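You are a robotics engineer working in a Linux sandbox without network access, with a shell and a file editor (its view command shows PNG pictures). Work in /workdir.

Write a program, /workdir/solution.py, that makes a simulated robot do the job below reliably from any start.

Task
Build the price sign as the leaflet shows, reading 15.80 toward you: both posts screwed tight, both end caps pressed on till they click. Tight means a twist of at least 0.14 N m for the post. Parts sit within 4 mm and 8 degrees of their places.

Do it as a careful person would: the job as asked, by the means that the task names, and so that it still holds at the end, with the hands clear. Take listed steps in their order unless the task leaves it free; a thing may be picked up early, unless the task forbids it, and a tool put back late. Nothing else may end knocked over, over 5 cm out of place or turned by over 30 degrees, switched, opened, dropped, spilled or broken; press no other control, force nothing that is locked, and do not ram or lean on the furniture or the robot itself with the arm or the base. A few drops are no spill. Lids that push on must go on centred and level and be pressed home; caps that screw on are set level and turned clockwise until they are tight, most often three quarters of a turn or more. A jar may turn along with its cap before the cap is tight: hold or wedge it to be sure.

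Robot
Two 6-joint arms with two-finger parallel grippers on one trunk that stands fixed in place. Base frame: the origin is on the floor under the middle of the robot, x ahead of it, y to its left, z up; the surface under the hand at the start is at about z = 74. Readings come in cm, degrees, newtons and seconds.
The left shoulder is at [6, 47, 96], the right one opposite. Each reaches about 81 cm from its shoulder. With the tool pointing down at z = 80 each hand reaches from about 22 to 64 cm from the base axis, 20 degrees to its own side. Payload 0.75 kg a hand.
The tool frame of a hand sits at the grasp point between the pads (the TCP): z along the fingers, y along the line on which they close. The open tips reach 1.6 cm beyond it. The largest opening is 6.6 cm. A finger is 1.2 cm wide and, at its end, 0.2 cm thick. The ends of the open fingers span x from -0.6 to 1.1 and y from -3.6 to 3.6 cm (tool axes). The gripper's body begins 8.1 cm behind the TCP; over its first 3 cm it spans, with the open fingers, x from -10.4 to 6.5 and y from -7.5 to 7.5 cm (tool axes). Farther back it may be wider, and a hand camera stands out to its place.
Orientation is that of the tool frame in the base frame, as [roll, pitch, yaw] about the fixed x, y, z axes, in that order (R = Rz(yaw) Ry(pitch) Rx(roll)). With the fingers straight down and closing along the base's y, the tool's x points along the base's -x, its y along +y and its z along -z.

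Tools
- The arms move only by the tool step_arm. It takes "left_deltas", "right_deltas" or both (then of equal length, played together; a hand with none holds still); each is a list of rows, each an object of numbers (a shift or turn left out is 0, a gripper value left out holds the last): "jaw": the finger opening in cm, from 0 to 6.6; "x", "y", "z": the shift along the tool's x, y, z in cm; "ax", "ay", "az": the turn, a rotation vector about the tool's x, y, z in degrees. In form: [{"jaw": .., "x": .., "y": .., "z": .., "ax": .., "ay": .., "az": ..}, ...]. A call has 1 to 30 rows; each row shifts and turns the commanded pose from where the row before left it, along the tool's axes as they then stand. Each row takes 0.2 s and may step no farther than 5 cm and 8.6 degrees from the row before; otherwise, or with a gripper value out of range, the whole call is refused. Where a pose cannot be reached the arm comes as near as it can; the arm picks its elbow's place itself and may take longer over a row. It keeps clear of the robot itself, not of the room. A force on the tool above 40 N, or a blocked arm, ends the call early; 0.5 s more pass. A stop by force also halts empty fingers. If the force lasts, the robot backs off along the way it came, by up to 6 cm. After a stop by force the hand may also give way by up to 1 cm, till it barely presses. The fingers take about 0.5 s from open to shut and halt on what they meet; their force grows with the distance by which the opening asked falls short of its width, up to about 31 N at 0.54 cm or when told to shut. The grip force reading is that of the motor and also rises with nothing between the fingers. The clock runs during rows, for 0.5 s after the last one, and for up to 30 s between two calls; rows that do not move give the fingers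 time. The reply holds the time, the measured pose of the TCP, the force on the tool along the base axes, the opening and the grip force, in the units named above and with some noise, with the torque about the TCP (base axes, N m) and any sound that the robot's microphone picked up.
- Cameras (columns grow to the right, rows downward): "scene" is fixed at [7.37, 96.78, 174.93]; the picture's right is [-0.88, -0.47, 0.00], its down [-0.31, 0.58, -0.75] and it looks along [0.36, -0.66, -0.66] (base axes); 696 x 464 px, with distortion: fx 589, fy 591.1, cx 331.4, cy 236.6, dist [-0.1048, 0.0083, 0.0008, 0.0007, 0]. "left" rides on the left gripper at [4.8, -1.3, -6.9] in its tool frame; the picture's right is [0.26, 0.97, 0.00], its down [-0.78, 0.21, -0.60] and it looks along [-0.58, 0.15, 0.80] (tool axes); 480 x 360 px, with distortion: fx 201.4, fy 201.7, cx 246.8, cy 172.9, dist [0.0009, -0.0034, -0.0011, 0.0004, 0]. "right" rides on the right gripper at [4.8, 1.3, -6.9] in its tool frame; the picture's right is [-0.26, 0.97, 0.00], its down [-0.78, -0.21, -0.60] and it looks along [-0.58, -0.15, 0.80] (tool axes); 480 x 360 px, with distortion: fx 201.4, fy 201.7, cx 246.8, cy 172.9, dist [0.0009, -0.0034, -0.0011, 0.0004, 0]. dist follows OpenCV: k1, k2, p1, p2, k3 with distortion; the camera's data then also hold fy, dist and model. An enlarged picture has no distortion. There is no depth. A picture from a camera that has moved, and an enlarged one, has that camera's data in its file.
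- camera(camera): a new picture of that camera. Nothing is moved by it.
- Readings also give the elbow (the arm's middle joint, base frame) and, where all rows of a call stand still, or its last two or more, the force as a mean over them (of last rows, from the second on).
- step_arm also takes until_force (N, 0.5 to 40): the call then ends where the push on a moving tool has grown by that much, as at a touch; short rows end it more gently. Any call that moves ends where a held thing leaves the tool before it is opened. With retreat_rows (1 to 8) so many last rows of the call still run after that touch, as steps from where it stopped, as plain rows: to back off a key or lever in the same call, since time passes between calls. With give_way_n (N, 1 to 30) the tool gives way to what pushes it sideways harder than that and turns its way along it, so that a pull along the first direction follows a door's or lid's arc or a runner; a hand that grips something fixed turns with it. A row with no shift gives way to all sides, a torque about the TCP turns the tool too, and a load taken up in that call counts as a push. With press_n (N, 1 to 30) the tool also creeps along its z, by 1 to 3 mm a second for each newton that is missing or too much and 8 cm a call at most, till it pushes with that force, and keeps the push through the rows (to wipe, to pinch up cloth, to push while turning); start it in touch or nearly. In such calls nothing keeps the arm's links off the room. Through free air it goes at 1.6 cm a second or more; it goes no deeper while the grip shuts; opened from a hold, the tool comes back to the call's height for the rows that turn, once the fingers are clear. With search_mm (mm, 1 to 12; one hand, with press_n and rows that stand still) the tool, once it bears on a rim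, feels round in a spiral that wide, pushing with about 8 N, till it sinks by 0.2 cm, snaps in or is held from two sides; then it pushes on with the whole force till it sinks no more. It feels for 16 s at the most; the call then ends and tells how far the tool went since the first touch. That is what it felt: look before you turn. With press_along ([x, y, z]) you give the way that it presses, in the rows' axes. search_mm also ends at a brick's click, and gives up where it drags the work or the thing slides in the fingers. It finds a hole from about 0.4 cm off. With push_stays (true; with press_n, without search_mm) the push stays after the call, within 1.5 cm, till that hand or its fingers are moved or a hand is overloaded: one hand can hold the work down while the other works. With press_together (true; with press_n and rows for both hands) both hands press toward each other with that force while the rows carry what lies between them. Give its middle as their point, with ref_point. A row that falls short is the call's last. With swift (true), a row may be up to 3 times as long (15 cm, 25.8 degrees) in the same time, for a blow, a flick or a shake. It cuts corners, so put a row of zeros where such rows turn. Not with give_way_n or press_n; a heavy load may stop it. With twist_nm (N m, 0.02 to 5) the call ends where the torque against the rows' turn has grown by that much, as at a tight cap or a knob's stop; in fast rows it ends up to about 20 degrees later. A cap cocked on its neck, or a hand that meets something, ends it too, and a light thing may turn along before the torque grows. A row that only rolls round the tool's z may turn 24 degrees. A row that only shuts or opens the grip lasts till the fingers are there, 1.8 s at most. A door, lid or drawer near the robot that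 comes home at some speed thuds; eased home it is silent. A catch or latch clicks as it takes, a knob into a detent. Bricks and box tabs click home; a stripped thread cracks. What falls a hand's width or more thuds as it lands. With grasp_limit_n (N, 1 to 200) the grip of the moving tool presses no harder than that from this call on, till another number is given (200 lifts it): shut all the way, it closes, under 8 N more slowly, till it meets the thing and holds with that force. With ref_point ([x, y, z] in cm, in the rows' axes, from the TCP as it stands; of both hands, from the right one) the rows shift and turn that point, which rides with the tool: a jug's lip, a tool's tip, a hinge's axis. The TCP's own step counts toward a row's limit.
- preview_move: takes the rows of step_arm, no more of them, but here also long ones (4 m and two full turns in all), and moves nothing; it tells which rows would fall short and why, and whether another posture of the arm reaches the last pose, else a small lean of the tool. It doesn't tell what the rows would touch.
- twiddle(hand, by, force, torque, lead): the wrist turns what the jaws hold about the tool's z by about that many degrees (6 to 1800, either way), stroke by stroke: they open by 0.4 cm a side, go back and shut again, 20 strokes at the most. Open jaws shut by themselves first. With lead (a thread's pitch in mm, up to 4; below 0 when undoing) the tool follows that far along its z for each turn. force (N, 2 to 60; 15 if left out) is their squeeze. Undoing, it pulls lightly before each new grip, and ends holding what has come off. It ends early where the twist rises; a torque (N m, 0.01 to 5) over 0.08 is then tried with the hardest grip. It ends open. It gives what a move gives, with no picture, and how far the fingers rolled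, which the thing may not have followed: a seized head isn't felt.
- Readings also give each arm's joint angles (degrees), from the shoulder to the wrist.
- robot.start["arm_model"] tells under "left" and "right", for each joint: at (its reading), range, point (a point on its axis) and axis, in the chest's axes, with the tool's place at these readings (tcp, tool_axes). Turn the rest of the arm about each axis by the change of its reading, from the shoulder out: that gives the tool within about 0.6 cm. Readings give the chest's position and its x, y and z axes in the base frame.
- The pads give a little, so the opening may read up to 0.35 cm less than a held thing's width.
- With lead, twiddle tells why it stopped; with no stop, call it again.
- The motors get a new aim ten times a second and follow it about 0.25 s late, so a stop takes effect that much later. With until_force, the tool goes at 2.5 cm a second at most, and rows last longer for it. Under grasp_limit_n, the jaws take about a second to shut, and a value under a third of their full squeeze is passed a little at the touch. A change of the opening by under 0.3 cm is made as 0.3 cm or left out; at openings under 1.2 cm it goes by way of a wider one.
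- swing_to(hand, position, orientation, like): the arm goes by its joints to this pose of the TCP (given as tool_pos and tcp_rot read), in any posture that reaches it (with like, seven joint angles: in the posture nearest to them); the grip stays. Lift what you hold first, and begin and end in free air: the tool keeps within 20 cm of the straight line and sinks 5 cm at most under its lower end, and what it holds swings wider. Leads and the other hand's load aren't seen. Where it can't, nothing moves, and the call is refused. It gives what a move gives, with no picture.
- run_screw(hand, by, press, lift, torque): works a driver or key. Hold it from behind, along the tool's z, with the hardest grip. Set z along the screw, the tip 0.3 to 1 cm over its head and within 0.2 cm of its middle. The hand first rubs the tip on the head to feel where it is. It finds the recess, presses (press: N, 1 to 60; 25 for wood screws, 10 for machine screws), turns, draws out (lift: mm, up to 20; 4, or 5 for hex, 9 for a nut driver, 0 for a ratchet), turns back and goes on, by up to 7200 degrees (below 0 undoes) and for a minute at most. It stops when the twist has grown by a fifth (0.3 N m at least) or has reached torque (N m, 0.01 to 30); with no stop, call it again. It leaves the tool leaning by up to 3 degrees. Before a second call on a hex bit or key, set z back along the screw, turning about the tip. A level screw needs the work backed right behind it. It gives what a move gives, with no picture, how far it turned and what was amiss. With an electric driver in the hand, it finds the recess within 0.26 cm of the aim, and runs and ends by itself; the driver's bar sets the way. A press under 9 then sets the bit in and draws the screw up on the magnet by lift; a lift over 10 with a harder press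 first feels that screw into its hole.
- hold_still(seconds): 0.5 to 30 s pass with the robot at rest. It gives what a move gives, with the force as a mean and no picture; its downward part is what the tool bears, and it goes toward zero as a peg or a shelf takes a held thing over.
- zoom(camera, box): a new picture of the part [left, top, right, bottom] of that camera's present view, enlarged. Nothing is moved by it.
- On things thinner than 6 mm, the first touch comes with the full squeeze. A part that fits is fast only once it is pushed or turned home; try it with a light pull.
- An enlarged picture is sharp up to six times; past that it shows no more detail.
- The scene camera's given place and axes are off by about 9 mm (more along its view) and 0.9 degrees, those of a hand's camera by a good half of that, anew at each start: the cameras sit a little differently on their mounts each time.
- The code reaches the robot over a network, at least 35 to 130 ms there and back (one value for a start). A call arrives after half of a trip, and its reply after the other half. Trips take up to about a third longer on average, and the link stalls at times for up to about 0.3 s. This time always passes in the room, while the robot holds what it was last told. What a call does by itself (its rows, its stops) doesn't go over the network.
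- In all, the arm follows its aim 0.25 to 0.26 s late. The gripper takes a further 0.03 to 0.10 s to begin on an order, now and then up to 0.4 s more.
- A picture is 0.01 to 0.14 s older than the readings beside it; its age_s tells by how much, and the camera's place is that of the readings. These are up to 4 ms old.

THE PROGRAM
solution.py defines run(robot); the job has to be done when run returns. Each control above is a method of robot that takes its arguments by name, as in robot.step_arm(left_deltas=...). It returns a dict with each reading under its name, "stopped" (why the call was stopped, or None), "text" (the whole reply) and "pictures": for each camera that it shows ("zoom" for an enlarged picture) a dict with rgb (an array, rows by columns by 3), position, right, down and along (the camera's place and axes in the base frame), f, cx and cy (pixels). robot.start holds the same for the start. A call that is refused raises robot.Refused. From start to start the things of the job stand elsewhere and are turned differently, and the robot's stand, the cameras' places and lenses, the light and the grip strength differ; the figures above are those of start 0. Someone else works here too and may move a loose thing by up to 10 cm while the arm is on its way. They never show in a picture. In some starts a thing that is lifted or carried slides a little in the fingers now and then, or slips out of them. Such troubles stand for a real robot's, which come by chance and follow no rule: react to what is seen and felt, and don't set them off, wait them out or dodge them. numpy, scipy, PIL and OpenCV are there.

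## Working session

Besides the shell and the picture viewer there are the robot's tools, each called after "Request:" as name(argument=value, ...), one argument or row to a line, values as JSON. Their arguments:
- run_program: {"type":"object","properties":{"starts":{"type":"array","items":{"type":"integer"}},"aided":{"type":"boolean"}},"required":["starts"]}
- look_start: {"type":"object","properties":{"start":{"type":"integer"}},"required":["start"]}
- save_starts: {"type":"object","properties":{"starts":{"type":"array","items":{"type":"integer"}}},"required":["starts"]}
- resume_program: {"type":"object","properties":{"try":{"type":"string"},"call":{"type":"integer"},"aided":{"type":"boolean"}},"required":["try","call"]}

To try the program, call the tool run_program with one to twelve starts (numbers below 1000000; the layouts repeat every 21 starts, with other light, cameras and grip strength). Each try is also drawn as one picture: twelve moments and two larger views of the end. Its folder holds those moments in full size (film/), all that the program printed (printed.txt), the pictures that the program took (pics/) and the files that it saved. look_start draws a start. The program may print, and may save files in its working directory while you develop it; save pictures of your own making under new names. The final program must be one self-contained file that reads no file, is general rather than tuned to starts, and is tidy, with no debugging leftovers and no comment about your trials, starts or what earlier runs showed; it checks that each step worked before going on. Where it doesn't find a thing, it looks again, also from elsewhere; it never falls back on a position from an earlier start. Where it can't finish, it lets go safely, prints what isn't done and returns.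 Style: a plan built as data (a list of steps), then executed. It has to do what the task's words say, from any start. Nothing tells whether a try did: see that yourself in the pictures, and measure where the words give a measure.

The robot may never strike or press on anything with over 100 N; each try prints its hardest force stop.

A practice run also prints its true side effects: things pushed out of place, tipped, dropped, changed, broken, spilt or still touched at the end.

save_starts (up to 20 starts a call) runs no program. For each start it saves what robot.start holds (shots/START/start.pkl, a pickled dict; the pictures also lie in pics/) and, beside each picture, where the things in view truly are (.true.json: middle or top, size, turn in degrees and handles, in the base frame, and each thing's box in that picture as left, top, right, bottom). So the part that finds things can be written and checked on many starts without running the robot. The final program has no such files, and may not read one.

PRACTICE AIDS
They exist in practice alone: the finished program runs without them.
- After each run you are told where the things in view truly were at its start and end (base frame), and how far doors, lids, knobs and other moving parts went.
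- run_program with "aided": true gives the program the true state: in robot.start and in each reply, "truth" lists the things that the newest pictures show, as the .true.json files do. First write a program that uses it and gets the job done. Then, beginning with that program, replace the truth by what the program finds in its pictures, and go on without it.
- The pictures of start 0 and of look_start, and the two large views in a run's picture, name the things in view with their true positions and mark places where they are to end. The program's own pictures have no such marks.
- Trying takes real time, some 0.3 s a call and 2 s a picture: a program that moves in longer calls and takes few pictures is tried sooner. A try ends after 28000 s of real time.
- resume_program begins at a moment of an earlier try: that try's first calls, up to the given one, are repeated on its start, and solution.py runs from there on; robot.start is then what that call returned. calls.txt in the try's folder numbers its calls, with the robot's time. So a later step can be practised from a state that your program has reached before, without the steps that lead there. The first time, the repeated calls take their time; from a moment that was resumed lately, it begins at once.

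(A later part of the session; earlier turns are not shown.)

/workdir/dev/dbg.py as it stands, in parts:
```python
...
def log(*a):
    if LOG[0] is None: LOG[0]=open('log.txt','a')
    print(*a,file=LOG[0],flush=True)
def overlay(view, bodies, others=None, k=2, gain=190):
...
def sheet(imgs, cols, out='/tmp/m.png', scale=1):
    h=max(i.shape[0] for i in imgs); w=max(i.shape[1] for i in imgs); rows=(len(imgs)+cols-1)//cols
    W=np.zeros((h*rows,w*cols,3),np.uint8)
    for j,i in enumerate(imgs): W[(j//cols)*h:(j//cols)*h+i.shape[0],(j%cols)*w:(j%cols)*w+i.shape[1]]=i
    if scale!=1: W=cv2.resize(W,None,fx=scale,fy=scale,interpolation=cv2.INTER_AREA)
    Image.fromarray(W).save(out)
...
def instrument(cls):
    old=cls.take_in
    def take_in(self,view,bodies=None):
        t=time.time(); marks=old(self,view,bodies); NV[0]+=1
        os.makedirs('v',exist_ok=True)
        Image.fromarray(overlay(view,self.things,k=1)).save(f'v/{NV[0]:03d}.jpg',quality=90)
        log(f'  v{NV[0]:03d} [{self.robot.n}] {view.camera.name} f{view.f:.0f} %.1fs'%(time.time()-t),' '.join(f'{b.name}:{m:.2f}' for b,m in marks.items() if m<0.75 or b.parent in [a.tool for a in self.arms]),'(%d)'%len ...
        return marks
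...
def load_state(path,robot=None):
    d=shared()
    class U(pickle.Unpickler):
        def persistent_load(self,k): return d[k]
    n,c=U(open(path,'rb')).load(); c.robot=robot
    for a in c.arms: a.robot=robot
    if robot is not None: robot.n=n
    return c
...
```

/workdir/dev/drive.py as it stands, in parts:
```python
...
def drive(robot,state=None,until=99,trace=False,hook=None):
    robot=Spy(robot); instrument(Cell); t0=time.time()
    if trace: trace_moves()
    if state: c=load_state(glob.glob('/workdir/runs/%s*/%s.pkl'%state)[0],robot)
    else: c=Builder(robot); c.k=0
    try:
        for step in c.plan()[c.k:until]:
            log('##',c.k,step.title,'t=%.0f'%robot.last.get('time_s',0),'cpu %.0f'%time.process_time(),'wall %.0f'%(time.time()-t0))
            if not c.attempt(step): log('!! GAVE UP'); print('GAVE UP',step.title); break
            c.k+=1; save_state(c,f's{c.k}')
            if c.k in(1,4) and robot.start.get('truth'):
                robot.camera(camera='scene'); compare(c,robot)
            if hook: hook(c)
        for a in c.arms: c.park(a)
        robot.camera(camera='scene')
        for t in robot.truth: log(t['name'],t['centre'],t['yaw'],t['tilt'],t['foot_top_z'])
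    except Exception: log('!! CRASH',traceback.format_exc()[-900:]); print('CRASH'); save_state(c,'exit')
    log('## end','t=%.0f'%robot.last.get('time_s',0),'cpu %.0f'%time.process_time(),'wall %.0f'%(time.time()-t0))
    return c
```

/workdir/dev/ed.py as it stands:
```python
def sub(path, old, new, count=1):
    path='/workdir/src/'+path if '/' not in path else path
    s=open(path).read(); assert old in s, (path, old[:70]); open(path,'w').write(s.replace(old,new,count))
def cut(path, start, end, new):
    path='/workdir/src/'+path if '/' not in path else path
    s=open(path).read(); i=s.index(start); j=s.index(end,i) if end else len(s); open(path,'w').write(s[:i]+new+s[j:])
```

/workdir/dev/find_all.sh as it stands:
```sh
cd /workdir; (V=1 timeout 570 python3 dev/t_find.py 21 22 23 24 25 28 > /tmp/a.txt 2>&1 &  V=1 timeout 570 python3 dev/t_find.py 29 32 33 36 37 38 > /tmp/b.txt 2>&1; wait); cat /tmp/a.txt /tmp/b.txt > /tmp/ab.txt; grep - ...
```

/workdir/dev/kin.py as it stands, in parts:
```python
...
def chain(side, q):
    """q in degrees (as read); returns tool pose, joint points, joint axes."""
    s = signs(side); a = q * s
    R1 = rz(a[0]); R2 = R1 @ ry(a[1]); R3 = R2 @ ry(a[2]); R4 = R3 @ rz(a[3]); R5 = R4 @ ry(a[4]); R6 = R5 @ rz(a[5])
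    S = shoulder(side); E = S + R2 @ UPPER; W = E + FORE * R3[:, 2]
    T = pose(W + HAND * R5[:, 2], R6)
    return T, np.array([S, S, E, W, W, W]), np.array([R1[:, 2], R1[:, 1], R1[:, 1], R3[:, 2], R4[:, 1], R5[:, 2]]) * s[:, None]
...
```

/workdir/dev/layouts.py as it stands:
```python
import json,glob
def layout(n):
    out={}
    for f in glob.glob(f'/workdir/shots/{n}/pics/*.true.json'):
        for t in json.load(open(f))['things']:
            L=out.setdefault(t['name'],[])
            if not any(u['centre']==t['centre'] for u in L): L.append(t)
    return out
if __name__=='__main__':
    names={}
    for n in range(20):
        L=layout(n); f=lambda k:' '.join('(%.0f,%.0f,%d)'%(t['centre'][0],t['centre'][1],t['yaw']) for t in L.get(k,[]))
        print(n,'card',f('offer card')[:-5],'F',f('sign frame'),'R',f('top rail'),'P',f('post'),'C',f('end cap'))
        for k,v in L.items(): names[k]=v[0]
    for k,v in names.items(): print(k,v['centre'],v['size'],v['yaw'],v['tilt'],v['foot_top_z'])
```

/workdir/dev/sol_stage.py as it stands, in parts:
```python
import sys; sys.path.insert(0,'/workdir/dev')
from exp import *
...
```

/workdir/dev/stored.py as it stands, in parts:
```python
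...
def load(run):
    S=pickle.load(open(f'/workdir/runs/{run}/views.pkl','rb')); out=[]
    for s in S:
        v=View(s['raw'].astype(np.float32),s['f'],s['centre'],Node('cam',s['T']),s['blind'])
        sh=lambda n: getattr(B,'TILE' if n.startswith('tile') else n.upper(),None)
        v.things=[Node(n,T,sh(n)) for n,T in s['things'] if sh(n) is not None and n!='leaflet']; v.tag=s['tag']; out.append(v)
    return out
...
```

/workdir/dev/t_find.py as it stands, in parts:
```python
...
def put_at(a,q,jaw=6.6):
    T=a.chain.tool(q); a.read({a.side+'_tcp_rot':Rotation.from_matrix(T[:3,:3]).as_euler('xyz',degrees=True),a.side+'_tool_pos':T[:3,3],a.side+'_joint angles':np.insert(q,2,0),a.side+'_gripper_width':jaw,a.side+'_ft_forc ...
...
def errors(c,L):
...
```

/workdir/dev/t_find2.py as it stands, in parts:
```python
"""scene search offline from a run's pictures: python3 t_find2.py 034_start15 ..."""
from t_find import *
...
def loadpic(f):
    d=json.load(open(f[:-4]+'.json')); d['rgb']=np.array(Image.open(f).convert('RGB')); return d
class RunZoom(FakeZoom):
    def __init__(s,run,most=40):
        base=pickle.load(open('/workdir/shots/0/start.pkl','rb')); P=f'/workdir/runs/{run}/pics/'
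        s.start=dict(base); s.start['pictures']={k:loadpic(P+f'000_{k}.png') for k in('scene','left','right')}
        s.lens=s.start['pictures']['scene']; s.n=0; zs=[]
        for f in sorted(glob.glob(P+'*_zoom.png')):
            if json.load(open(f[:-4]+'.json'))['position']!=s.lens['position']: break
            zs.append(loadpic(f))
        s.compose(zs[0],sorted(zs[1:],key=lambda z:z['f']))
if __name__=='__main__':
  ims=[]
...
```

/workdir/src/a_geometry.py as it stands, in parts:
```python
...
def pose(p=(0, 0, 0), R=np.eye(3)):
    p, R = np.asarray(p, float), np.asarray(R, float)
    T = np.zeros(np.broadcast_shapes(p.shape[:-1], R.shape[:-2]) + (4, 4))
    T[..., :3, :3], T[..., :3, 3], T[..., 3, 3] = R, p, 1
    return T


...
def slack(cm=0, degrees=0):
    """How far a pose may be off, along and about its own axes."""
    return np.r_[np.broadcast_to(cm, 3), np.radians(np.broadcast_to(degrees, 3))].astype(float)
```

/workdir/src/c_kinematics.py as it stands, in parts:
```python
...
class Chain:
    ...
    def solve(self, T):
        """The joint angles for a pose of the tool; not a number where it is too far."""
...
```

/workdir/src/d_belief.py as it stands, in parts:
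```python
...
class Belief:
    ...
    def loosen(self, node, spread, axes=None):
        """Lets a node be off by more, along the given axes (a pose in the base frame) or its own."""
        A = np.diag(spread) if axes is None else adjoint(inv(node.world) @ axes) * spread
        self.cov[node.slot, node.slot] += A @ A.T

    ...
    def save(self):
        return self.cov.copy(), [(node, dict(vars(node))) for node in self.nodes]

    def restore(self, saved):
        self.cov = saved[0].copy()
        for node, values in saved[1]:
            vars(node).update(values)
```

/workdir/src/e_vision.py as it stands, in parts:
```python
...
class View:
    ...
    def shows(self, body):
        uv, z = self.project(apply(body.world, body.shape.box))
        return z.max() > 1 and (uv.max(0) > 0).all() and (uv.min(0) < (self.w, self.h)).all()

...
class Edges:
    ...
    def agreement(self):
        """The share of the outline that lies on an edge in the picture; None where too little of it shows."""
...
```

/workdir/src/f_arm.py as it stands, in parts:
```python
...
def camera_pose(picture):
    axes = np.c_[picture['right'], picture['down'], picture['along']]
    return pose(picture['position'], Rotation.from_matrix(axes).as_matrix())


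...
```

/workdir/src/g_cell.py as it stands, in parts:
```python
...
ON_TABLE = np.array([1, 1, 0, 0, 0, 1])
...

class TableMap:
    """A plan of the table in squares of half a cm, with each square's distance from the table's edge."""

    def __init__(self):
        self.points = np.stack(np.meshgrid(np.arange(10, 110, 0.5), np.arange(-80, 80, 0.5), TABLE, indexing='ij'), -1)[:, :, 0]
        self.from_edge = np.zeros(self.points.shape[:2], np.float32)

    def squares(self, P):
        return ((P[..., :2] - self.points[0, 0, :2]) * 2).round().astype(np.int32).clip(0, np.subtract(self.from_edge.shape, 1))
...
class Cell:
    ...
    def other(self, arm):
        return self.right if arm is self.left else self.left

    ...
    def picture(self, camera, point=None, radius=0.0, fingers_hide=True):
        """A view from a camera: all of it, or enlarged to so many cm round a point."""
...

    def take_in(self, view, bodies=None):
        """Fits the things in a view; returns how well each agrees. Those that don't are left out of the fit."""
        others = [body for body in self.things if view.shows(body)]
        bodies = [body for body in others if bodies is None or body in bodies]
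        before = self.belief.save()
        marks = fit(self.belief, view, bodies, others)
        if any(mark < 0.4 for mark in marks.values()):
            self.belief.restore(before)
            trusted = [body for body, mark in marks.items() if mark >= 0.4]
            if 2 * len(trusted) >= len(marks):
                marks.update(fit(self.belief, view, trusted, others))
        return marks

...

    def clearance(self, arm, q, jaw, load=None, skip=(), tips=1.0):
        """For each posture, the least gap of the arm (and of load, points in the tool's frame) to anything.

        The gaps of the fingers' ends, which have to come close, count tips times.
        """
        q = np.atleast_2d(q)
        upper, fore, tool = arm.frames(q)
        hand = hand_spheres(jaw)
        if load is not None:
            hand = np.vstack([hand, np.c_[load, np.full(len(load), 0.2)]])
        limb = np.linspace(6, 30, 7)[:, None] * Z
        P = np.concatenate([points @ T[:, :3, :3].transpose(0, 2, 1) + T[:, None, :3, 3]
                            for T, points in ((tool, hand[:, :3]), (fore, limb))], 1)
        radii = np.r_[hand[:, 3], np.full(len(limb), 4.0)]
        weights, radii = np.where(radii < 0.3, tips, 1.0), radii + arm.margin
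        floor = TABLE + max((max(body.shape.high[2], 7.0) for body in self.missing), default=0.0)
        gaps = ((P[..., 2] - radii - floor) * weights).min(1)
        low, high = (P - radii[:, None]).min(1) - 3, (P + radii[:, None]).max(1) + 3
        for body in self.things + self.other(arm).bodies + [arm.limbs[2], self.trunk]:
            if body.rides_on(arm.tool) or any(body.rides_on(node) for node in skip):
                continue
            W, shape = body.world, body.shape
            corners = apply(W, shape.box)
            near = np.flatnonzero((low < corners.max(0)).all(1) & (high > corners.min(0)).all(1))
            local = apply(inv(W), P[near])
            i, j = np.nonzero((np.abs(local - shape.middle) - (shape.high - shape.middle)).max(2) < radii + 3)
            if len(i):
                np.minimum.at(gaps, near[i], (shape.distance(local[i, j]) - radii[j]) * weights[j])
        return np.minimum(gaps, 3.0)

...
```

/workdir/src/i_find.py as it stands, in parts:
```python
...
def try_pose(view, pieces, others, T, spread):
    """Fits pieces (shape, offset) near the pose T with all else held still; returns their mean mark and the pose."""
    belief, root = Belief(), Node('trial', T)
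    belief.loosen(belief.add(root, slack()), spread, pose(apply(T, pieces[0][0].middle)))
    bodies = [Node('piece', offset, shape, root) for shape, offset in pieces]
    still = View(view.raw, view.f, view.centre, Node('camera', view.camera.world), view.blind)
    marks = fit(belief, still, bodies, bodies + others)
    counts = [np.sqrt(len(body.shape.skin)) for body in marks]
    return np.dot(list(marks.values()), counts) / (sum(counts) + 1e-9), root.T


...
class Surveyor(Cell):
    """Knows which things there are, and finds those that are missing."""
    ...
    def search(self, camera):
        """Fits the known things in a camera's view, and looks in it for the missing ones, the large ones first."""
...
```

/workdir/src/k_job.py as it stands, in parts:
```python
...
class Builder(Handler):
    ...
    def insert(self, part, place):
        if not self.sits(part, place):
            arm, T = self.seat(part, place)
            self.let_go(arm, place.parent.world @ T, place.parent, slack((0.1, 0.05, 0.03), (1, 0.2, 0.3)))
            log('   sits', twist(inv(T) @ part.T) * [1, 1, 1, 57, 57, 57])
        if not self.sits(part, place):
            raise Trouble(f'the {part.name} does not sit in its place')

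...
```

View /tmp/m.png

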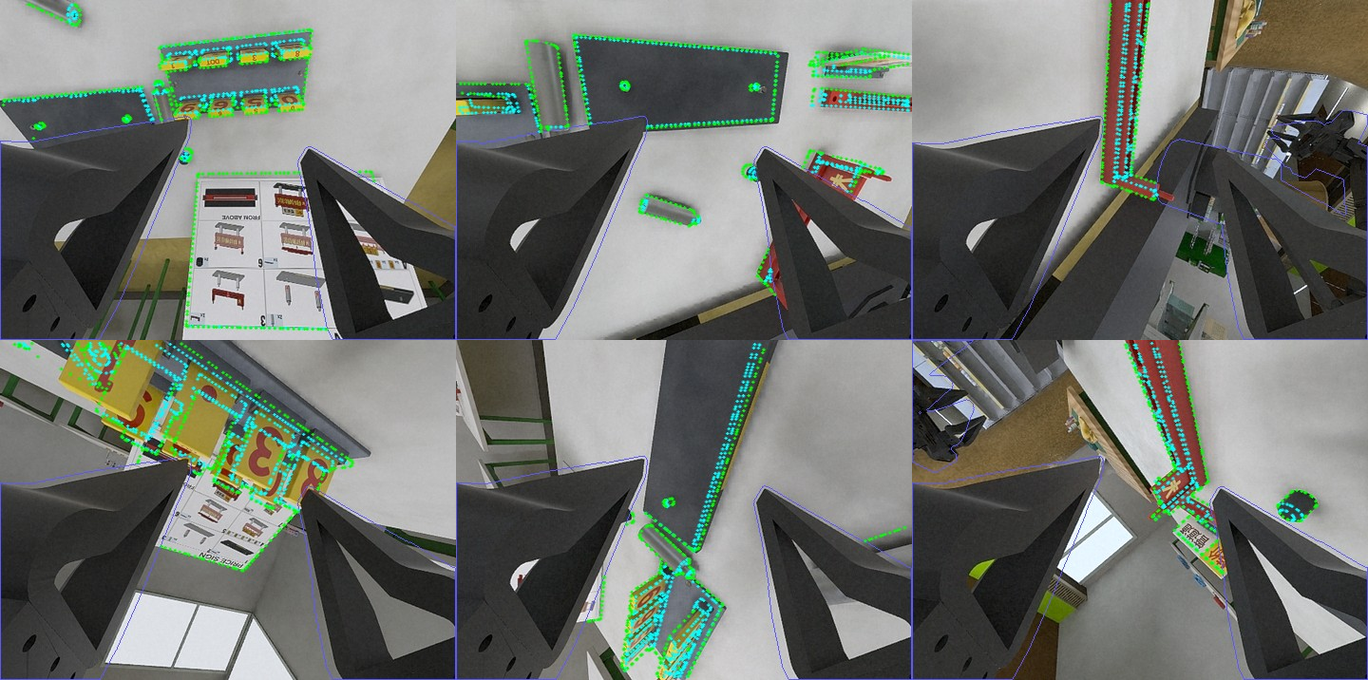

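```bash
cd /workdir; cat > dev/t_replay.py <<'EOF'
"""replays the calibration pictures of a run offline"""
from t_find2 import *
def to_arm(a,pic,mount0,jaw):
    T=camera_pose(pic)@inv(mount0); put_at(a,a.chain.solve(T),jaw)
class Replay(RunZoom):
    nxt=None
    def zoom(s,camera,box):
        return {'pictures':{'zoom':s.nxt}} if camera!='scene' else RunZoom.zoom(s,camera,box)
def prepare(run):
    r=Replay(run); P=f'/workdir/runs/{run}/pics/'; base=pickle.load(open('/workdir/shots/0/start.pkl','rb'))
    lens={k:r.start['pictures'][k] for k in('left','right')}
    for k in lens: r.start['pictures'][k]={**lens[k],**{j:base['pictures'][k][j] for j in('position','right','down','along')}}
    c=Surveyor(r); mounts={a.side:a.camera.T.copy() for a in c.arms}; [put_at(a,PARK) for a in c.arms]; c.search(c.scene)
    pics=[loadpic(f) for f in sorted(glob.glob(P+'*_zoom.png'))]; pics=[p for p in pics if p['position']!=r.lens['position']]
    return r,c,mounts,pics
def replay(run,count=16,show=True):
    r,c,mounts,pics=prepare(run); ims=[]; out=[]
    for i,p in enumerate(pics[:count]):
        a=c.arms[i//8]; to_arm(a,p,mounts[a.side],4.0 if i%8==0 else 6.6); put_at(c.other(a),PARK); r.nxt=p
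        if i%8<2: fit(c.belief,c.picture(a.camera,None,0,False),a.tips,[]); continue
        v=c.picture(a.camera); m=c.take_in(v); ims.append(overlay(v,c.things,k=1)); out.append(np.mean(list(m.values()) or [np.nan]))
        if show: print(i,a.side,'%.2f'%out[-1],a.linkage.errors[:6],a.camera.T[:3,3],c.base.at[:2],' '.join(f'{b.name}:{k:.2f}' for b,k in m.items() if k<0.6)[:90])
    return c,ims,out
if __name__=='__main__':
    builtins.log=lambda *a: None
    for run in sys.argv[1:]:
        c,ims,out=replay(run,show=len(sys.argv)==2); print(run,np.array(out))
    sheet(ims[:6],3,scale=0.95)
EOF
python3 dev/t_replay.py 034_start16
```

```text
2 left 0.88 [-1.94  0.01 -0.18  1.97  1.3   1.74] [ 5.14 -1.98 -7.21] [60.68 -4.64] stud:0.50
3 left 0.86 [-1.37  0.01 -0.62  1.58  1.74  2.59] [ 5.19 -1.95 -7.19] [60.79 -4.67] flash:0.27
4 left 0.97 [-1.37 -0.08 -0.21  1.63  1.39  2.6 ] [ 5.19 -1.94 -7.19] [60.78 -4.69] 
5 left 0.83 [-1.56  0.42 -0.3   1.72  1.49  2.59] [ 5.2  -1.95 -7.19] [60.92 -4.55] tile "6":0.57
6 left 0.78 [-1.49  0.47 -0.38  1.7   1.45  2.57] [ 5.2  -1.95 -7.19] [60.96 -4.59] tile "6":0.19
7 left 0.78 [-1.08  0.46 -0.29  1.67  1.46  2.66] [ 5.2  -1.96 -7.19] [60.3  -4.77] card stand:0.48 card:0.57
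10 right 0.75 [-1.17 -0.05 -0.75  2.38  0.86  1.07] [ 4.42  1.84 -6.38] [60.26 -4.81] card:0.25 right cap:0.35
11 right 0.69 [-1.07 -0.14 -0.7   2.57  0.41  1.2 ] [ 4.38  1.85 -6.41] [60.2  -4.81] flash:0.00 right cap:0.49
12 right 0.72 [-0.91 -0.21 -0.97  2.48  0.8   1.48] [ 4.4   1.84 -6.4 ] [60.12 -4.86] rail:0.49 flash:0.00
13 right 0.91 [-0.79 -0.16 -0.39  2.53  0.38  1.55] [ 4.42  1.83 -6.39] [60.11 -4.83] 
14 right 0.94 [-0.72 -0.07 -0.41  2.57  0.29  1.64] [ 4.43  1.83 -6.39] [60.11 -4.81] 
15 right 0.81 [-0.67  0.21 -0.12  2.21  0.27  1.67] [ 4.43  1.83 -6.39] [60.13 -4.86] 
034_start16 [0.88 0.86 0.97 0.83 0.78 0.78 0.75 0.69 0.72 0.91 0.94 0.81]
```

```bash
cd /workdir; python3 - <<'EOF'
import sys; sys.path.insert(0,'/workdir/dev')
from ed import *
cut('g_cell.py','    def take_in(self','    def clearance(self','''    def match(self, view):
        """Fits the things in a view; returns how well each agrees. Those that don't are left out of the fit."""
        bodies, before = [body for body in self.things if view.shows(body)], self.belief.save()
        marks = fit(self.belief, view, bodies, bodies)
        if any(mark < 0.4 for mark in marks.values()):
            self.belief.restore(before)
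            trusted = [body for body, mark in marks.items() if mark >= 0.4]
            if 2 * len(trusted) >= len(marks):
                marks.update(fit(self.belief, view, trusted, bodies))
        return marks

    def take_in(self, view):
        """Matches a view, and once more with fresh doubts about the camera and the things if it agrees badly."""
        before, marks = self.belief.save(), self.match(view)
        if len(marks) > 2 and agreement(marks) < 0.6:
            kept = self.belief.save()
            self.belief.restore(before)
            self.belief.loosen(view.camera, slack(0.5, 0.5) if view.camera is self.scene else slack(0.05, 0.2))
            for arm in self.arms:
                self.belief.loosen(arm.linkage, np.repeat((0.8, 0), 6) * (view.camera is arm.camera))
            for body in self.things:
                if body.parent is None:
                    self.belief.loosen(body, slack(0.3, 0.7) * ON_TABLE, pose(body.middle))
            second = self.match(view)
            log('   DOUBT', agreement(marks), agreement(second))
            if agreement(second) > max(agreement(marks) + 0.15, 0.65):
                return second
            self.belief.restore(kept)
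        return marks

    def look(self, camera, point=None, radius=0.0):
        return self.take_in(self.picture(camera, point, radius))

''')
sub('g_cell.py','''class TableMap:''','''def agreement(marks):
    """The mean of the bodies' marks, in which large bodies count more."""
    sizes = [body.shape.span for body in marks]
    return np.dot(list(marks.values()), sizes) / (sum(sizes) + 1e-9)


class TableMap:''')
sub('i_find.py','''    marks = fit(belief, still, bodies, bodies + others)
    counts = [np.sqrt(len(body.shape.skin)) for body in marks]
    return np.dot(list(marks.values()), counts) / (sum(counts) + 1e-9), root.T''','''    return agreement(fit(belief, still, bodies, bodies + others)), root.T''')
sub('/workdir/dev/dbg.py',"def take_in(self,view,bodies=None):","def take_in(self,view):")
sub('/workdir/dev/dbg.py',"old(self,view,bodies)","old(self,view)")
EOF
cat > /tmp/t.py <<'EOF'
import sys; sys.path.insert(0,'/workdir/dev')
import t_replay
from t_replay import *
import k_job
builtins.log=lambda *a: print(*a) if 'DOUBT' in a[0] else None
old=t_replay.prepare
def prep(run):
    r,c,m,p=old(run); c=load_state(f'/workdir/runs/{run}/s1.pkl',r); return r,c,m,p
t_replay.prepare=prep
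replay('034_start16')
EOF
python3 /tmp/t.py; sh dev/find_all.sh
```

```text
2 left 0.90 [-1.56 -0.01 -0.28  0.99  1.04  1.97] [ 5.15 -1.98 -7.2 ] [61.07 -4.38] 
3 left 0.86 [-1.08 -0.31 -0.21  1.31  1.83  2.3 ] [ 5.23 -2.   -7.14] [60.26 -4.62] flash:0.25
4 left 0.97 [-1.07 -0.5   0.35  1.39  1.38  2.38] [ 5.22 -2.   -7.15] [60.25 -4.64] 
5 left 0.82 [-1.1  -0.15  0.34  1.64  1.52  2.58] [ 5.2  -1.99 -7.16] [60.25 -4.63] 
6 left 0.74 [-1.05 -0.08  0.19  1.65  1.48  2.61] [ 5.2  -1.99 -7.17] [60.3  -4.66] base:0.37 leaflet:0.55 tile "6":0.22
7 left 0.81 [-1.43  0.13  0.08  1.66  1.48  2.7 ] [ 5.2  -1.99 -7.16] [60.99 -4.6 ] card stand:0.48 card:0.58
10 right 0.70 [-1.49  0.48 -1.43  2.24  1.13  0.98] [ 4.41  1.84 -6.39] [60.78 -4.83] card:0.36 flash:0.57 right cap:0.32
11 right 0.63 [-1.27  0.07 -0.94  2.6   0.6   1.14] [ 4.37  1.85 -6.41] [60.55 -4.93] flash:0.00 right cap:0.24 spigot:0.56
12 right 0.73 [-1.04  0.01 -1.19  2.46  0.97  1.53] [ 4.4   1.83 -6.4 ] [60.46 -4.99] rail:0.58 flash:0.00
13 right 0.91 [-0.88 -0.03 -0.3   2.5   0.3   1.56] [ 4.42  1.83 -6.39] [60.43 -4.96] 
14 right 0.95 [-0.79  0.05 -0.28  2.53  0.18  1.67] [ 4.43  1.83 -6.39] [60.44 -4.96] 
15 right 0.82 [-0.71  0.4  -0.16  2.19  0.27  1.74] [ 4.43  1.83 -6.39] [60.45 -4.99] 
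21 14s ['post WRONG 0.6cm -90deg up90'] 
22 12s [] 
23 12s [] 
24 12s [] 
25 13s ['-post'] 
28 10s [] 
29 12s ['frame WRONG 0.1cm -180deg up0', 'post WRONG 1.6cm 180deg up90'] 
32 13s ['frame WRONG 0.2cm -179deg up0'] 
33 12s ['frame WRONG 0.3cm -180deg up0'] 
36 13s [] 
37 12s [] 
38 10s ['post WRONG 1.5cm -91deg up90'] 
```

```bash
cd /workdir; cat > dev/t_stress.py <<'EOF'
from t_replay import *
import copy
D=[]
builtins.log=lambda *a: D.append('%.2f>%.2f'%a[1:]) if 'DOUBT' in a[0] else None
rng=np.random.default_rng(1)
for run in sys.argv[1:]:
    r,c,mounts,pics=prepare(run); saved=c.belief.save(); ref=None
    pics=[p for p in pics if p['f']<210 or True]
    for trial in range(9):
        c.belief.restore(saved); D.clear(); out=[]; res=[]
        for k,a in enumerate(c.arms):
            d=rng.normal(size=6)*1.3*(trial>0); e=ref[k] if ref else 0
            d=np.clip(d,-3,3)*(trial>0)+ (e if trial else 0)      # true total offset is then a fresh draw
            for i,p in enumerate(pics[8*k:8*k+8]):
                put_at(a,a.chain.solve(camera_pose(p)@inv(mounts[a.side]))+d,4.0 if i==0 else 6.6); put_at(c.other(a),PARK); r.nxt=p
                if i<2: fit(c.belief,c.picture(a.camera,None,0,False),a.tips,[]); continue
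                out.append(agreement(c.take_in(c.picture(a.camera))))
            res.append(a.linkage.errors[:6]+d)
        ref=ref or res
        print(run[4:],trial,np.array(out),'dq',np.abs(np.array(res)-ref)[:,1:].max(1),*D)
EOF
(python3 dev/t_stress.py 034_start16 > /tmp/a.txt 2>&1 & python3 dev/t_stress.py 034_start0 034_start11 > /tmp/b.txt 2>&1; wait); cat /tmp/a.txt /tmp/b.txt
```

```text
start16 0 [0.9  0.89 0.97 0.88 0.8  0.79 0.82 0.74 0.72 0.92 0.95 0.81] dq [0. 0.]
start16 1 [0.9  0.89 0.94 0.88 0.81 0.81 0.8  0.74 0.73 0.94 0.95 0.83] dq [0.12 0.18]
start16 2 [0.89 0.88 0.94 0.88 0.8  0.81 0.79 0.74 0.7  0.93 0.95 0.82] dq [0.35 0.25]
start16 3 [0.89 0.88 0.93 0.88 0.8  0.81 0.81 0.73 0.7  0.95 0.95 0.83] dq [0.29 0.13]
start16 4 [0.91 0.88 0.96 0.88 0.81 0.81 0.79 0.75 0.71 0.96 0.94 0.84] dq [0.29 0.35]
start16 5 [0.91 0.89 0.99 0.87 0.81 0.8  0.82 0.76 0.73 0.91 0.96 0.83] dq [0.22 0.5 ]
start16 6 [0.9  0.89 0.96 0.88 0.8  0.81 0.82 0.72 0.72 0.95 0.95 0.84] dq [0.37 0.38]
start16 7 [0.92 0.88 0.94 0.86 0.8  0.8  0.83 0.74 0.75 0.96 0.95 0.83] dq [0.38 0.06]
start16 8 [0.91 0.89 0.98 0.87 0.81 0.81 0.83 0.71 0.71 0.94 0.94 0.82] dq [0.42 0.2 ]
numpy/linalg/_linalg.py:2431: RuntimeWarning: invalid value encountered in det
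  r = _umath_linalg.det(a, signature=signature)
Traceback (most recent call last):
  File "/workdir/dev/t_stress.py", line 15, in <module>
    put_at(a,a.chain.solve(camera_pose(p)@inv(mounts[a.side]))+d,4.0 if i==0 else 6.6); put_at(c.other(a),PARK); r.nxt=p
    ~~~~~~^^^^^^^^^^^^^^^^^^^^^^^^^^^^^^^^^^^^^^^^^^^^^^^^^^^^^^^^^^^^^^^^^^^^^^^^^^^^
  File "/workdir/dev/t_find.py", line 24, in put_at
    T=a.chain.tool(q); a.read({a.side+'_tcp_rot':Rotation.from_matrix(T[:3,:3]).as_euler('xyz',degrees=True),a.side+'_tool_pos':T[:3,3],a.side+'_joint angles':np.insert(q,2,0),a.side+'_gripper_width':jaw,a.side+'_ft_force':[0,0,0]})
                                                 ~~~~~~~~~~~~~~~~~~~~^^^^^^^^^^
  File "scipy/spatial/transform/_rotation.pyx", line 1159, in scipy.spatial.transform._rotation.Rotation.from_matrix
numpy.linalg.LinAlgError: SVD did not converge
```

```bash
cd /workdir; sed -e "s/r,c,mounts,pics=prepare(run); saved/r,c,mounts,pics=prepare(run); import k_job; c=load_state(f'\/workdir\/runs\/{run}\/s1.pkl',r); saved/" dev/t_stress.py > dev/t_stress2.py; python3 dev/t_stress2.py 034_start16; sed -n 18,30p runs/034_start16/calls.txt | cut -c1-200
```

```text
start16 0 [0.9  0.9  0.97 0.8  0.66 0.8  0.77 0.72 0.73 0.9  0.96 0.82] dq [0. 0.]
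start16 1 [0.89 0.9  0.99 0.77 0.81 0.82 0.72 0.81 0.73 0.89 0.95 0.8 ] dq [0.44 0.39] 0.36>0.81
start16 2 [0.87 0.89 0.97 0.77 0.78 0.81 0.69 0.81 0.74 0.86 0.94 0.82] dq [0.25 0.4 ] 0.41>0.81
start16 3 [0.69 0.89 0.87 0.74 0.72 0.79 0.81 0.71 0.75 0.92 0.94 0.76] dq [1.   0.36] 0.59>0.89
start16 4 [0.88 0.9  0.97 0.77 0.68 0.79 0.75 0.73 0.71 0.91 0.94 0.82] dq [0.14 0.25]
start16 5 [0.71 0.74 0.79 0.91 0.8  0.84 0.83 0.73 0.7  0.93 0.95 0.76] dq [1.55 0.6 ] 0.32>0.91 0.59>0.80
start16 6 [0.88 0.9  0.97 0.77 0.76 0.79 0.77 0.71 0.75 0.91 0.94 0.82] dq [0.43 0.29]
start16 7 [0.89 0.9  0.97 0.78 0.78 0.81 0.76 0.72 0.63 0.86 0.96 0.81] dq [0.36 0.49]
start16 8 [0.72 0.72 0.73 0.92 0.61 0.85 0.78 0.77 0.76 0.85 0.93 0.82] dq [1.35 0.52] 0.30>0.92
18 23.0 s camera
19 23.1 s preview_move
20 27.9 s step_arm
21 28.8 s step_arm
22 28.9 s zoom
23 29.9 s step_arm
24 30.0 s zoom
25 30.1 s zoom
26 30.8 s preview_move
27 37.1 s step_arm
28 37.2 s zoom
29 37.7 s preview_move
30 44.3 s step_arm
```

```bash
cd /workdir; cat > solution.py <<'EOF'
import sys; sys.path.insert(0,'/workdir/dev')
from drive import *
def run(robot): drive(robot)
EOF
sed -i "s/'t=%.0f'%robot.last.get('time_s',0)/'call',robot.n/" dev/drive.py
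```

```text
(no output)
```

Request:
run_program(
  starts=[210,212,215,220,221,225],
  aided=true,
)

```text
start 210: the program ran to its end; ended at 281 s after 180 calls; force stops 0; side effects: none; picture: runs/036_start210/film.png
truly, at the start (base frame, cm): sign frame middle [49.7, -29.2, 79.5], turned -86.0 degrees; figure one tile middle [51.5, 26.9, 77.6], turned -90.0 degrees; figure five tile middle [58.5, 37.7, 77.6], turned -90.0 degrees; point tile middle [51.5, 32.3, 77.6], turned -90.0 degrees; figure eight tile middle [51.5, 43.1, 77.6], turned -90.0 degrees; figure zero tile middle [58.5, 43.1, 77.6], turned -90.0 degrees; top rail middle [57.0, -29.0, 75.4], turned -96.0 degrees; offer card middle [64.0, -25.0, 78.1], turned -90.0 degrees; post middle [44.1, 11.6, 75.2], turned -101.0 degrees; post middle [69.8, -22.9, 75.2], turned -74.0 degrees; end cap middle [38.6, 8.8, 75.1], turned -174.0 degrees; end cap middle [40.0, -13.2, 75.1], turned 108.0 degrees; sign base middle [60.0, 5.0, 75.2], turned -90.0 degrees; figure nine tile middle [58.5, 26.9, 77.6], turned -90.0 degrees; figure six tile middle [58.5, 32.3, 77.6], turned -90.0 degrees; figure three tile middle [51.5, 37.7, 77.6], turned -90.0 degrees
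truly, at the end (base frame, cm): sign frame middle [49.7, -29.2, 79.5], turned -86.0 degrees; figure one tile middle [51.5, 26.9, 77.6], turned -90.0 degrees; figure five tile middle [58.5, 37.7, 77.6], turned -90.0 degrees; point tile middle [51.5, 32.3, 77.6], turned -90.0 degrees; figure eight tile middle [51.5, 43.1, 77.6], turned -90.0 degrees; figure zero tile middle [58.5, 43.1, 77.6], turned -90.0 degrees; top rail middle [57.0, -29.0, 75.4], turned -96.0 degrees; offer card middle [64.0, -25.0, 78.1], turned -90.0 degrees; post middle [42.6, 37.8, 78.8], turned 78.0 degrees; post middle [69.8, -22.9, 75.2], turned -74.0 degrees; end cap middle [39.7, 27.6, 75.1], turned 67.0 degrees; end cap middle [32.1, -20.0, 75.1], turned 23.0 degrees
Trying to lay the right post ready: the right post is out of reach
Trying to lay the right post ready: the right post is out of reach
Trying to lay the right post ready: the right post is out of reach
Trying to lay the right post ready: the right post is out of reach
Trying to lay the right post ready: the right post is out of reach
Trying to lay the right post ready: the right post is out of reach
GAVE UP lay the right post ready

start 212: the program ran to its end; ended at 1409 s after 1078 calls; force stops 1, the hardest at 40 N; side effects: ps cap is still touched; picture: runs/036_start212/film.png
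truly, at the start (base frame, cm): sign frame middle [46.2, -29.7, 79.5], turned -92.0 degrees; figure one tile middle [56.5, 31.9, 77.6], turned -90.0 degrees; figure five tile middle [63.5, 42.7, 77.6], turned -90.0 degrees; point tile middle [56.5, 37.3, 77.6], turned -90.0 degrees; figure eight tile middle [56.5, 48.1, 77.6], turned -90.0 degrees; figure zero tile middle [63.5, 48.1, 77.6], turned -90.0 degrees; top rail middle [41.2, -7.8, 75.4], turned -16.0 degrees; offer card middle [69.0, -20.0, 78.1], turned -90.0 degrees; post middle [48.6, 22.7, 75.2], turned -95.0 degrees; post middle [51.9, 10.2, 75.2], turned -91.0 degrees; end cap middle [55.2, 19.8, 75.1], turned 157.0 degrees; end cap middle [46.1, 9.2, 75.1], turned -51.0 degrees; figure nine tile middle [63.5, 31.9, 77.6], turned -90.0 degrees; sign base middle [65.0, 10.0, 75.2], turned -90.0 degrees; figure three tile middle [56.5, 42.7, 77.6], turned -90.0 degrees; figure six tile middle [63.5, 37.3, 77.6], turned -90.0 degrees
truly, at the end (base frame, cm): sign frame middle [37.7, 4.7, 89.0], turned -87.0 degrees; figure one tile middle [37.3, 11.1, 88.7], turned -87.0 degrees; figure five tile middle [37.6, 6.9, 88.7], turned -87.0 degrees; point tile middle [37.8, 2.6, 88.7], turned -87.0 degrees; top rail middle [37.7, 4.7, 93.3], turned 93.0 degrees; offer card middle [69.0, -20.0, 78.1], turned -90.0 degrees; post middle [37.2, 13.7, 80.2], turned -94.0 degrees; post middle [38.2, -4.3, 80.2], turned -77.0 degrees; end cap middle [15.1, 62.2, 98.4], turned 41.0 degrees; end cap middle [36.6, 27.2, 75.1], turned 103.0 degrees
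Trying to draw the base within reach: the base is not where it was
Trying to seat the tile "0": the left arm finds no free way
Trying to seat the tile "0": the left arm finds no free way
Trying to press the left cap on: the left cap did not click
Trying to press the left cap on: the left cap has shifted in the fingers
Trying to press the left cap on: the left cap has shifted in the fingers
Trying to press the left cap on: the left cap has shifted in the fingers
Trying to press the left cap on: the left cap has shifted in the fingers
Trying to press the left cap on: the left cap has shifted in the fingers
GAVE UP press the left cap on

start 215: the program ran to its end; ended at 1782 s after 1232 calls; force stops 1, the hardest at 40 N; side effects: ps cap is still touched; picture: runs/036_start215/film.png
truly, at the start (base frame, cm): sign frame middle [53.8, -30.6, 79.5], turned -78.0 degrees; figure one tile middle [51.5, 26.9, 77.6], turned -90.0 degrees; figure five tile middle [58.5, 37.7, 77.6], turned -90.0 degrees; point tile middle [51.5, 32.3, 77.6], turned -90.0 degrees; figure eight tile middle [51.5, 43.1, 77.6], turned -90.0 degrees; figure zero tile middle [58.5, 43.1, 77.6], turned -90.0 degrees; top rail middle [30.6, -10.2, 75.4], turned 79.0 degrees; offer card middle [64.0, -25.0, 78.1], turned -90.0 degrees; post middle [45.1, 16.7, 75.2], turned 160.0 degrees; post middle [43.0, 4.8, 75.2], turned -19.0 degrees; end cap middle [51.2, 11.2, 75.1], turned 6.0 degrees; end cap middle [49.2, -5.2, 75.1], turned -111.0 degrees; sign base middle [60.0, 5.0, 75.2], turned -90.0 degrees
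truly, at the end (base frame, cm): sign frame middle [36.7, 5.3, 86.1], turned -84.0 degrees; figure one tile middle [35.9, 11.2, 83.4], turned -84.0 degrees; figure five tile middle [36.6, 7.3, 85.0], turned -84.0 degrees; point tile middle [37.0, 3.3, 86.6], turned -84.0 degrees; figure eight tile middle [37.4, -0.6, 88.3], turned -84.0 degrees; figure zero tile middle [37.8, -4.6, 89.9], turned -84.0 degrees; top rail middle [42.1, 2.1, 80.1], turned -67.0 degrees; offer card middle [64.0, -25.0, 78.1], turned -90.0 degrees; post middle [38.7, 13.0, 80.2], turned -1.0 degrees; post middle [37.8, -5.0, 80.2], turned 136.0 degrees; end cap middle [14.8, 62.5, 98.4], turned -52.0 degrees; end cap middle [36.4, -43.7, 75.1], turned 18.0 degrees
Trying to draw the base within reach: the base is not where it was
Trying to seat the tile "0": the left arm cannot reach that pose
Trying to seat the tile "0": the tile "0" has shifted in the fingers
Trying to seat the tile "0": the tile "0" does not go into its place
Trying to press the left cap on: the left cap has shifted in the fingers
Trying to press the left cap on: the left cap has shifted in the fingers
Trying to press the left cap on: the left cap has shifted in the fingers
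Trying to press the left cap on: the left cap has shifted in the fingers
Trying to press the left cap on: the left cap has shifted in the fingers
Trying to press the left cap on: the left cap has shifted in the fingers
GAVE UP press the left cap on

start 220: the program ran to its end; ended at 1245 s after 955 calls; force stops 1, the hardest at 40 N; side effects: ps cap is still touched; picture: runs/036_start220/film.png
truly, at the start (base frame, cm): sign frame middle [50.5, -24.9, 79.5], turned -88.0 degrees; figure one tile middle [51.5, 26.9, 77.6], turned -90.0 degrees; figure five tile middle [58.5, 37.7, 77.6], turned -90.0 degrees; point tile middle [51.5, 32.3, 77.6], turned -90.0 degrees; figure eight tile middle [51.5, 43.1, 77.6], turned -90.0 degrees; figure zero tile middle [58.5, 43.1, 77.6], turned -90.0 degrees; top rail middle [58.1, -25.3, 75.4], turned 100.0 degrees; offer card middle [64.0, -25.0, 78.1], turned -90.0 degrees; post middle [32.4, 17.3, 75.2], turned 114.0 degrees; post middle [38.1, -9.6, 75.2], turned 55.0 degrees; end cap middle [44.2, 8.7, 75.1], turned 26.0 degrees; end cap middle [47.3, -5.0, 75.1], turned 51.0 degrees; sign base middle [60.0, 5.0, 75.2], turned -90.0 degrees
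truly, at the end (base frame, cm): sign frame middle [38.8, 4.3, 89.0], turned -86.0 degrees; figure one tile middle [38.4, 10.8, 88.7], turned -86.0 degrees; figure five tile middle [38.7, 6.5, 88.7], turned -86.0 degrees; point tile middle [39.0, 2.2, 88.7], turned -86.0 degrees; figure eight tile middle [39.3, -2.1, 88.7], turned -86.0 degrees; figure zero tile middle [39.5, -6.4, 88.7], turned -86.0 degrees; top rail middle [38.8, 4.4, 93.3], turned -86.0 degrees; offer card middle [64.0, -25.0, 78.1], turned -90.0 degrees; post middle [38.2, 13.3, 80.2], turned 173.0 degrees; post middle [39.4, -4.7, 80.2], turned -84.0 degrees; end cap middle [15.3, 62.7, 98.4], turned -101.0 degrees; end cap middle [46.3, -54.2, 75.1], turned -54.0 degrees
Trying to press the left cap on: the left cap has shifted in the fingers
Trying to press the left cap on: the left cap has shifted in the fingers
Trying to press the left cap on: the left cap has shifted in the fingers
Trying to press the left cap on: the left cap has shifted in the fingers
Trying to press the left cap on: the left cap has shifted in the fingers
Trying to press the left cap on: the left cap has shifted in the fingers
GAVE UP press the left cap on

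start 221: the program ran to its end; ended at 281 s after 177 calls; force stops 0; side effects: none; picture: runs/036_start221/film.png
truly, at the start (base frame, cm): sign frame middle [56.6, -16.2, 79.5], turned -90.0 degrees; figure one tile middle [56.5, 31.9, 77.6], turned -90.0 degrees; figure five tile middle [63.5, 42.7, 77.6], turned -90.0 degrees; point tile middle [56.5, 37.3, 77.6], turned -90.0 degrees; figure eight tile middle [56.5, 48.1, 77.6], turned -90.0 degrees; figure zero tile middle [63.5, 48.1, 77.6], turned -90.0 degrees; top rail middle [61.3, -25.1, 75.4], turned -89.0 degrees; offer card middle [69.0, -20.0, 78.1], turned -90.0 degrees; post middle [68.6, 32.2, 75.2], turned 82.0 degrees; post middle [38.0, -17.0, 75.2], turned -71.0 degrees; end cap middle [47.6, 24.2, 75.1], turned -43.0 degrees; end cap middle [44.5, 2.5, 75.1], turned -168.0 degrees; sign base middle [65.0, 10.0, 75.2], turned -90.0 degrees; figure nine tile middle [63.5, 31.9, 77.6], turned -90.0 degrees
truly, at the end (base frame, cm): sign frame middle [56.6, -16.2, 79.5], turned -90.0 degrees; figure one tile middle [56.5, 31.9, 77.6], turned -90.0 degrees; figure five tile middle [63.5, 42.7, 77.6], turned -90.0 degrees; point tile middle [56.5, 37.3, 77.6], turned -90.0 degrees; figure eight tile middle [56.5, 48.1, 77.6], turned -90.0 degrees; figure zero tile middle [63.5, 48.1, 77.6], turned -90.0 degrees; top rail middle [61.3, -25.1, 75.4], turned -89.0 degrees; offer card middle [69.0, -20.0, 78.1], turned -90.0 degrees; post middle [68.6, 32.2, 75.2], turned 82.0 degrees; post middle [38.0, -17.0, 75.2], turned -71.0 degrees; end cap middle [37.5, 29.6, 75.1], turned -170.0 degrees; end cap middle [38.3, -44.1, 75.1], turned -36.0 degrees
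Trying to lay the left post ready: the left post is out of reach
Trying to lay the left post ready: the left post is out of reach
Trying to lay the left post ready: the left post is out of reach
Trying to lay the left post ready: the left post is out of reach
Trying to lay the left post ready: the left post is out of reach
Trying to lay the left post ready: the left post is out of reach
GAVE UP lay the left post ready

start 225: the program ran to its end; ended at 247 s after 167 calls; force stops 0; side effects: none; picture: runs/036_start225/film.png
truly, at the start (base frame, cm): sign frame middle [38.1, -23.9, 79.5], turned -103.0 degrees; figure one tile middle [46.5, 31.9, 77.6], turned -90.0 degrees; figure five tile middle [53.5, 42.7, 77.6], turned -90.0 degrees; point tile middle [46.5, 37.3, 77.6], turned -90.0 degrees; figure eight tile middle [46.5, 48.1, 77.6], turned -90.0 degrees; figure zero tile middle [53.5, 48.1, 77.6], turned -90.0 degrees; top rail middle [46.8, -20.6, 75.4], turned -92.0 degrees; offer card middle [59.0, -20.0, 78.1], turned -90.0 degrees; post middle [69.8, 12.6, 75.2], turned 42.0 degrees; post middle [35.1, 5.6, 75.2], turned 10.0 degrees; end cap middle [40.4, 18.8, 75.1], turned 157.0 degrees; end cap middle [36.7, 10.9, 75.1], turned -16.0 degrees; figure nine tile middle [53.5, 31.9, 77.6], turned -90.0 degrees; figure six tile middle [53.5, 37.3, 77.6], turned -90.0 degrees; figure three tile middle [46.5, 42.7, 77.6], turned -90.0 degrees; sign base middle [55.0, 10.0, 75.2], turned -90.0 degrees
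truly, at the end (base frame, cm): sign frame middle [38.1, -23.9, 79.5], turned -103.0 degrees; figure one tile middle [46.5, 31.9, 77.6], turned -90.0 degrees; figure five tile middle [53.5, 42.7, 77.6], turned -90.0 degrees; point tile middle [46.5, 37.3, 77.6], turned -90.0 degrees; figure eight tile middle [46.5, 48.1, 77.6], turned -90.0 degrees; figure zero tile middle [53.5, 48.1, 77.6], turned -90.0 degrees; top rail middle [46.8, -20.6, 75.4], turned -92.0 degrees; offer card middle [59.0, -20.0, 78.1], turned -90.0 degrees; post middle [69.8, 12.6, 75.2], turned 42.0 degrees; post middle [35.1, 5.6, 75.2], turned 10.0 degrees; end cap middle [31.0, 29.7, 75.1], turned 35.0 degrees; end cap middle [24.4, 6.4, 75.1], turned -36.0 degrees; figure three tile middle [46.5, 42.7, 77.6], turned -90.0 degrees
Trying to lay the left post ready: the left post is out of reach
Trying to lay the left post ready: the left post is out of reach
Trying to lay the left post ready: the left post is out of reach
Trying to lay the left post ready: the left post is out of reach
Trying to lay the left post ready: the left post is out of reach
Trying to lay the left post ready: the left post is out of reach
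GAVE UP lay the left post ready
```

```bash
cd /workdir
grep -nE "^##|!!" runs/036_start220/log.txt | cut -c1-130; sed -n '/## 20 /,$p' runs/036_start220/log.txt | head -50 | cut -c1-260
```

```text
1:## 0 find the large things call 0 cpu 1 wall 0
15:## 1 calibrate the left arm call 18 cpu 11 wall 35
23:## 2 calibrate the right arm call 42 cpu 12 wall 58
31:## 3 find all parts call 76 cpu 15 wall 92
46:## 4 read the tiles call 101 cpu 21 wall 121
50:## 5 lay the left cap ready call 104 cpu 21 wall 124
59:## 6 lay the right cap ready call 127 cpu 24 wall 151
68:## 7 lay the left post ready call 157 cpu 28 wall 180
77:## 8 lay the right post ready call 181 cpu 45 wall 231
87:## 9 lay the frame ready call 207 cpu 63 wall 277
96:## 10 lay the rail ready call 226 cpu 64 wall 293
105:## 11 draw the base within reach call 250 cpu 66 wall 313
157:## 12 screw the left post tight call 392 cpu 70 wall 447
181:## 13 screw the right post tight call 520 cpu 72 wall 559
211:## 14 seat the frame call 687 cpu 75 wall 705
225:## 15 seat the tile "1" call 714 cpu 77 wall 730
239:## 16 seat the tile "5" call 747 cpu 79 wall 761
253:## 17 seat the tile "." call 778 cpu 81 wall 787
267:## 18 seat the tile "8" call 807 cpu 83 wall 813
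281:## 19 seat the tile "0" call 835 cpu 86 wall 843
295:## 20 seat the rail call 866 cpu 87 wall 872
312:## 21 press the left cap on call 903 cpu 89 wall 929
320:!! TROUBLE press the left cap on : the left cap has shifted in the fingers
327:!! TROUBLE press the left cap on : the left cap has shifted in the fingers
331:!! TROUBLE press the left cap on : the left cap has shifted in the fingers
335:!! TROUBLE press the left cap on : the left cap has shifted in the fingers
343:!! TROUBLE press the left cap on : the left cap has shifted in the fingers
347:!! TROUBLE press the left cap on : the left cap has shifted in the fingers
348:!! GAVE UP
361:## end call 955 cpu 98 wall 993
## 20 seat the rail call 866 cpu 87 wall 872
  v168 [871] right f197 0.0s  (2)
  v169 [873] right f281 0.0s  (1)
   jaw 2.71 2.8 lean 14.977533080179173 skew 0.0
  v170 [878] right f197 0.1s rail:1.00 (2)
  v171 [881] right f197 0.2s rail:1.00 (2)
  v172 [883] scene f1951 0.2s rail:0.96 (8)
  v173 [884] right f197 0.2s rail:0.98 (2)
  v174 [887] right f197 0.2s rail:0.99 (2)
  v175 [897] right f197 0.2s rail:0.99 (2)
   at [-0.14  0.08  1.03  0.95  0.67  0.38] [5.5 5.9 0.8]
  [898 step_arm] {'press_n': 7, 'press_along': [-0.259939600323035, -0.0024828786037304758, 0.9656216854935852], 'search_mm': 3} stopped in row 8 (right hand): the force on the tool passed its limit at 40 N (the reading | ['time_s: 1181.7', 'the right tool wen
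  v176 [900] right f197 0.2s rail:1.00 (2)
   at [-0.18  0.39  0.12  2.52  0.93 -0.21] [-3.  -3.5 -2.1]
  v177 [903] right f197 0.2s  (4)
   sits [-0.   -0.01  0.    0.16  0.15 -0.06]
== saved s21 at call 903
## 21 press the left cap on call 903 cpu 89 wall 929
  v178 [908] left f197 0.0s  (2)
  v179 [910] left f338 0.0s  (1)
   jaw 2.07 2.2 lean 0.1173410560282364 skew 0.0
  v180 [915] left f197 0.0s left cap:0.96 (2)
  v181 [918] left f197 0.3s base:0.52 leaflet:0.62 frame:0.70 (6)
  v182 [918] left f197 0.3s base:0.53 leaflet:0.62 frame:0.72 (6)
  v183 [918] left f197 0.3s base:0.53 leaflet:0.62 frame:0.72 (6)
!! TROUBLE press the left cap on : the left cap has shifted in the fingers
  v184 [923] left f197 0.3s base:0.59 leaflet:0.58 frame:0.50 left cap:0.91 (8)
  v185 [925] scene f3488 0.2s tile "1":0.69 (7)
  v186 [926] left f360 0.2s left cap:0.73 (5)
  v187 [928] left f350 0.2s frame:0.75 (4)
  v188 [928] left f350 0.2s frame:0.75 (4)
  v189 [928] left f350 0.2s frame:0.75 (4)
!! TROUBLE press the left cap on : the left cap has shifted in the fingers
  v190 [934] left f197 0.3s base:0.52 leaflet:0.60 frame:0.68 (7)
  v191 [934] left f197 0.3s base:0.51 leaflet:0.60 frame:0.67 (7)
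  v192 [934] left f197 0.3s base:0.51 leaflet:0.60 frame:0.67 (7)
!! TROUBLE press the left cap on : the left cap has shifted in the fingers
  v193 [939] left f197 0.3s base:0.53 leaflet:0.64 frame:0.53 tile "9":0.69 (7)
  v194 [939] left f197 0.3s base:0.53 leaflet:0.64 frame:0.55 tile "9":0.69 (7)
  v195 [939] left f197 0.3s base:0.53 leaflet:0.64 frame:0.52 tile "9":0.73 (7)
!! TROUBLE press the left cap on : the left cap has shifted in the fingers
  v196 [944] left f197 0.3s base:0.57 leaflet:0.62 tile "9":0.71 (7)
  v197 [944] left f197 0.3s base:0.57 leaflet:0.62 tile "6":0.73 tile "9":0.71 (7)
  v198 [944] left f197 0.3s base:0.57 leaflet:0.62 tile "9":0.71 left cap:0.89 (8)
  v199 [946] scene f3488 0.2s tile "1":0.70 (7)
  v200 [947] left f361 0.2s frame:0.74 (4)
  v201 [947] left f361 0.2s frame:0.74 (4)
  v202 [947] left f361 0.2s frame:0.74 (4)
!! TROUBLE press the left cap on : the left cap has shifted in the fingers
  v203 [952] left f197 0.3s base:0.61 leaflet:0.58 (6)
```

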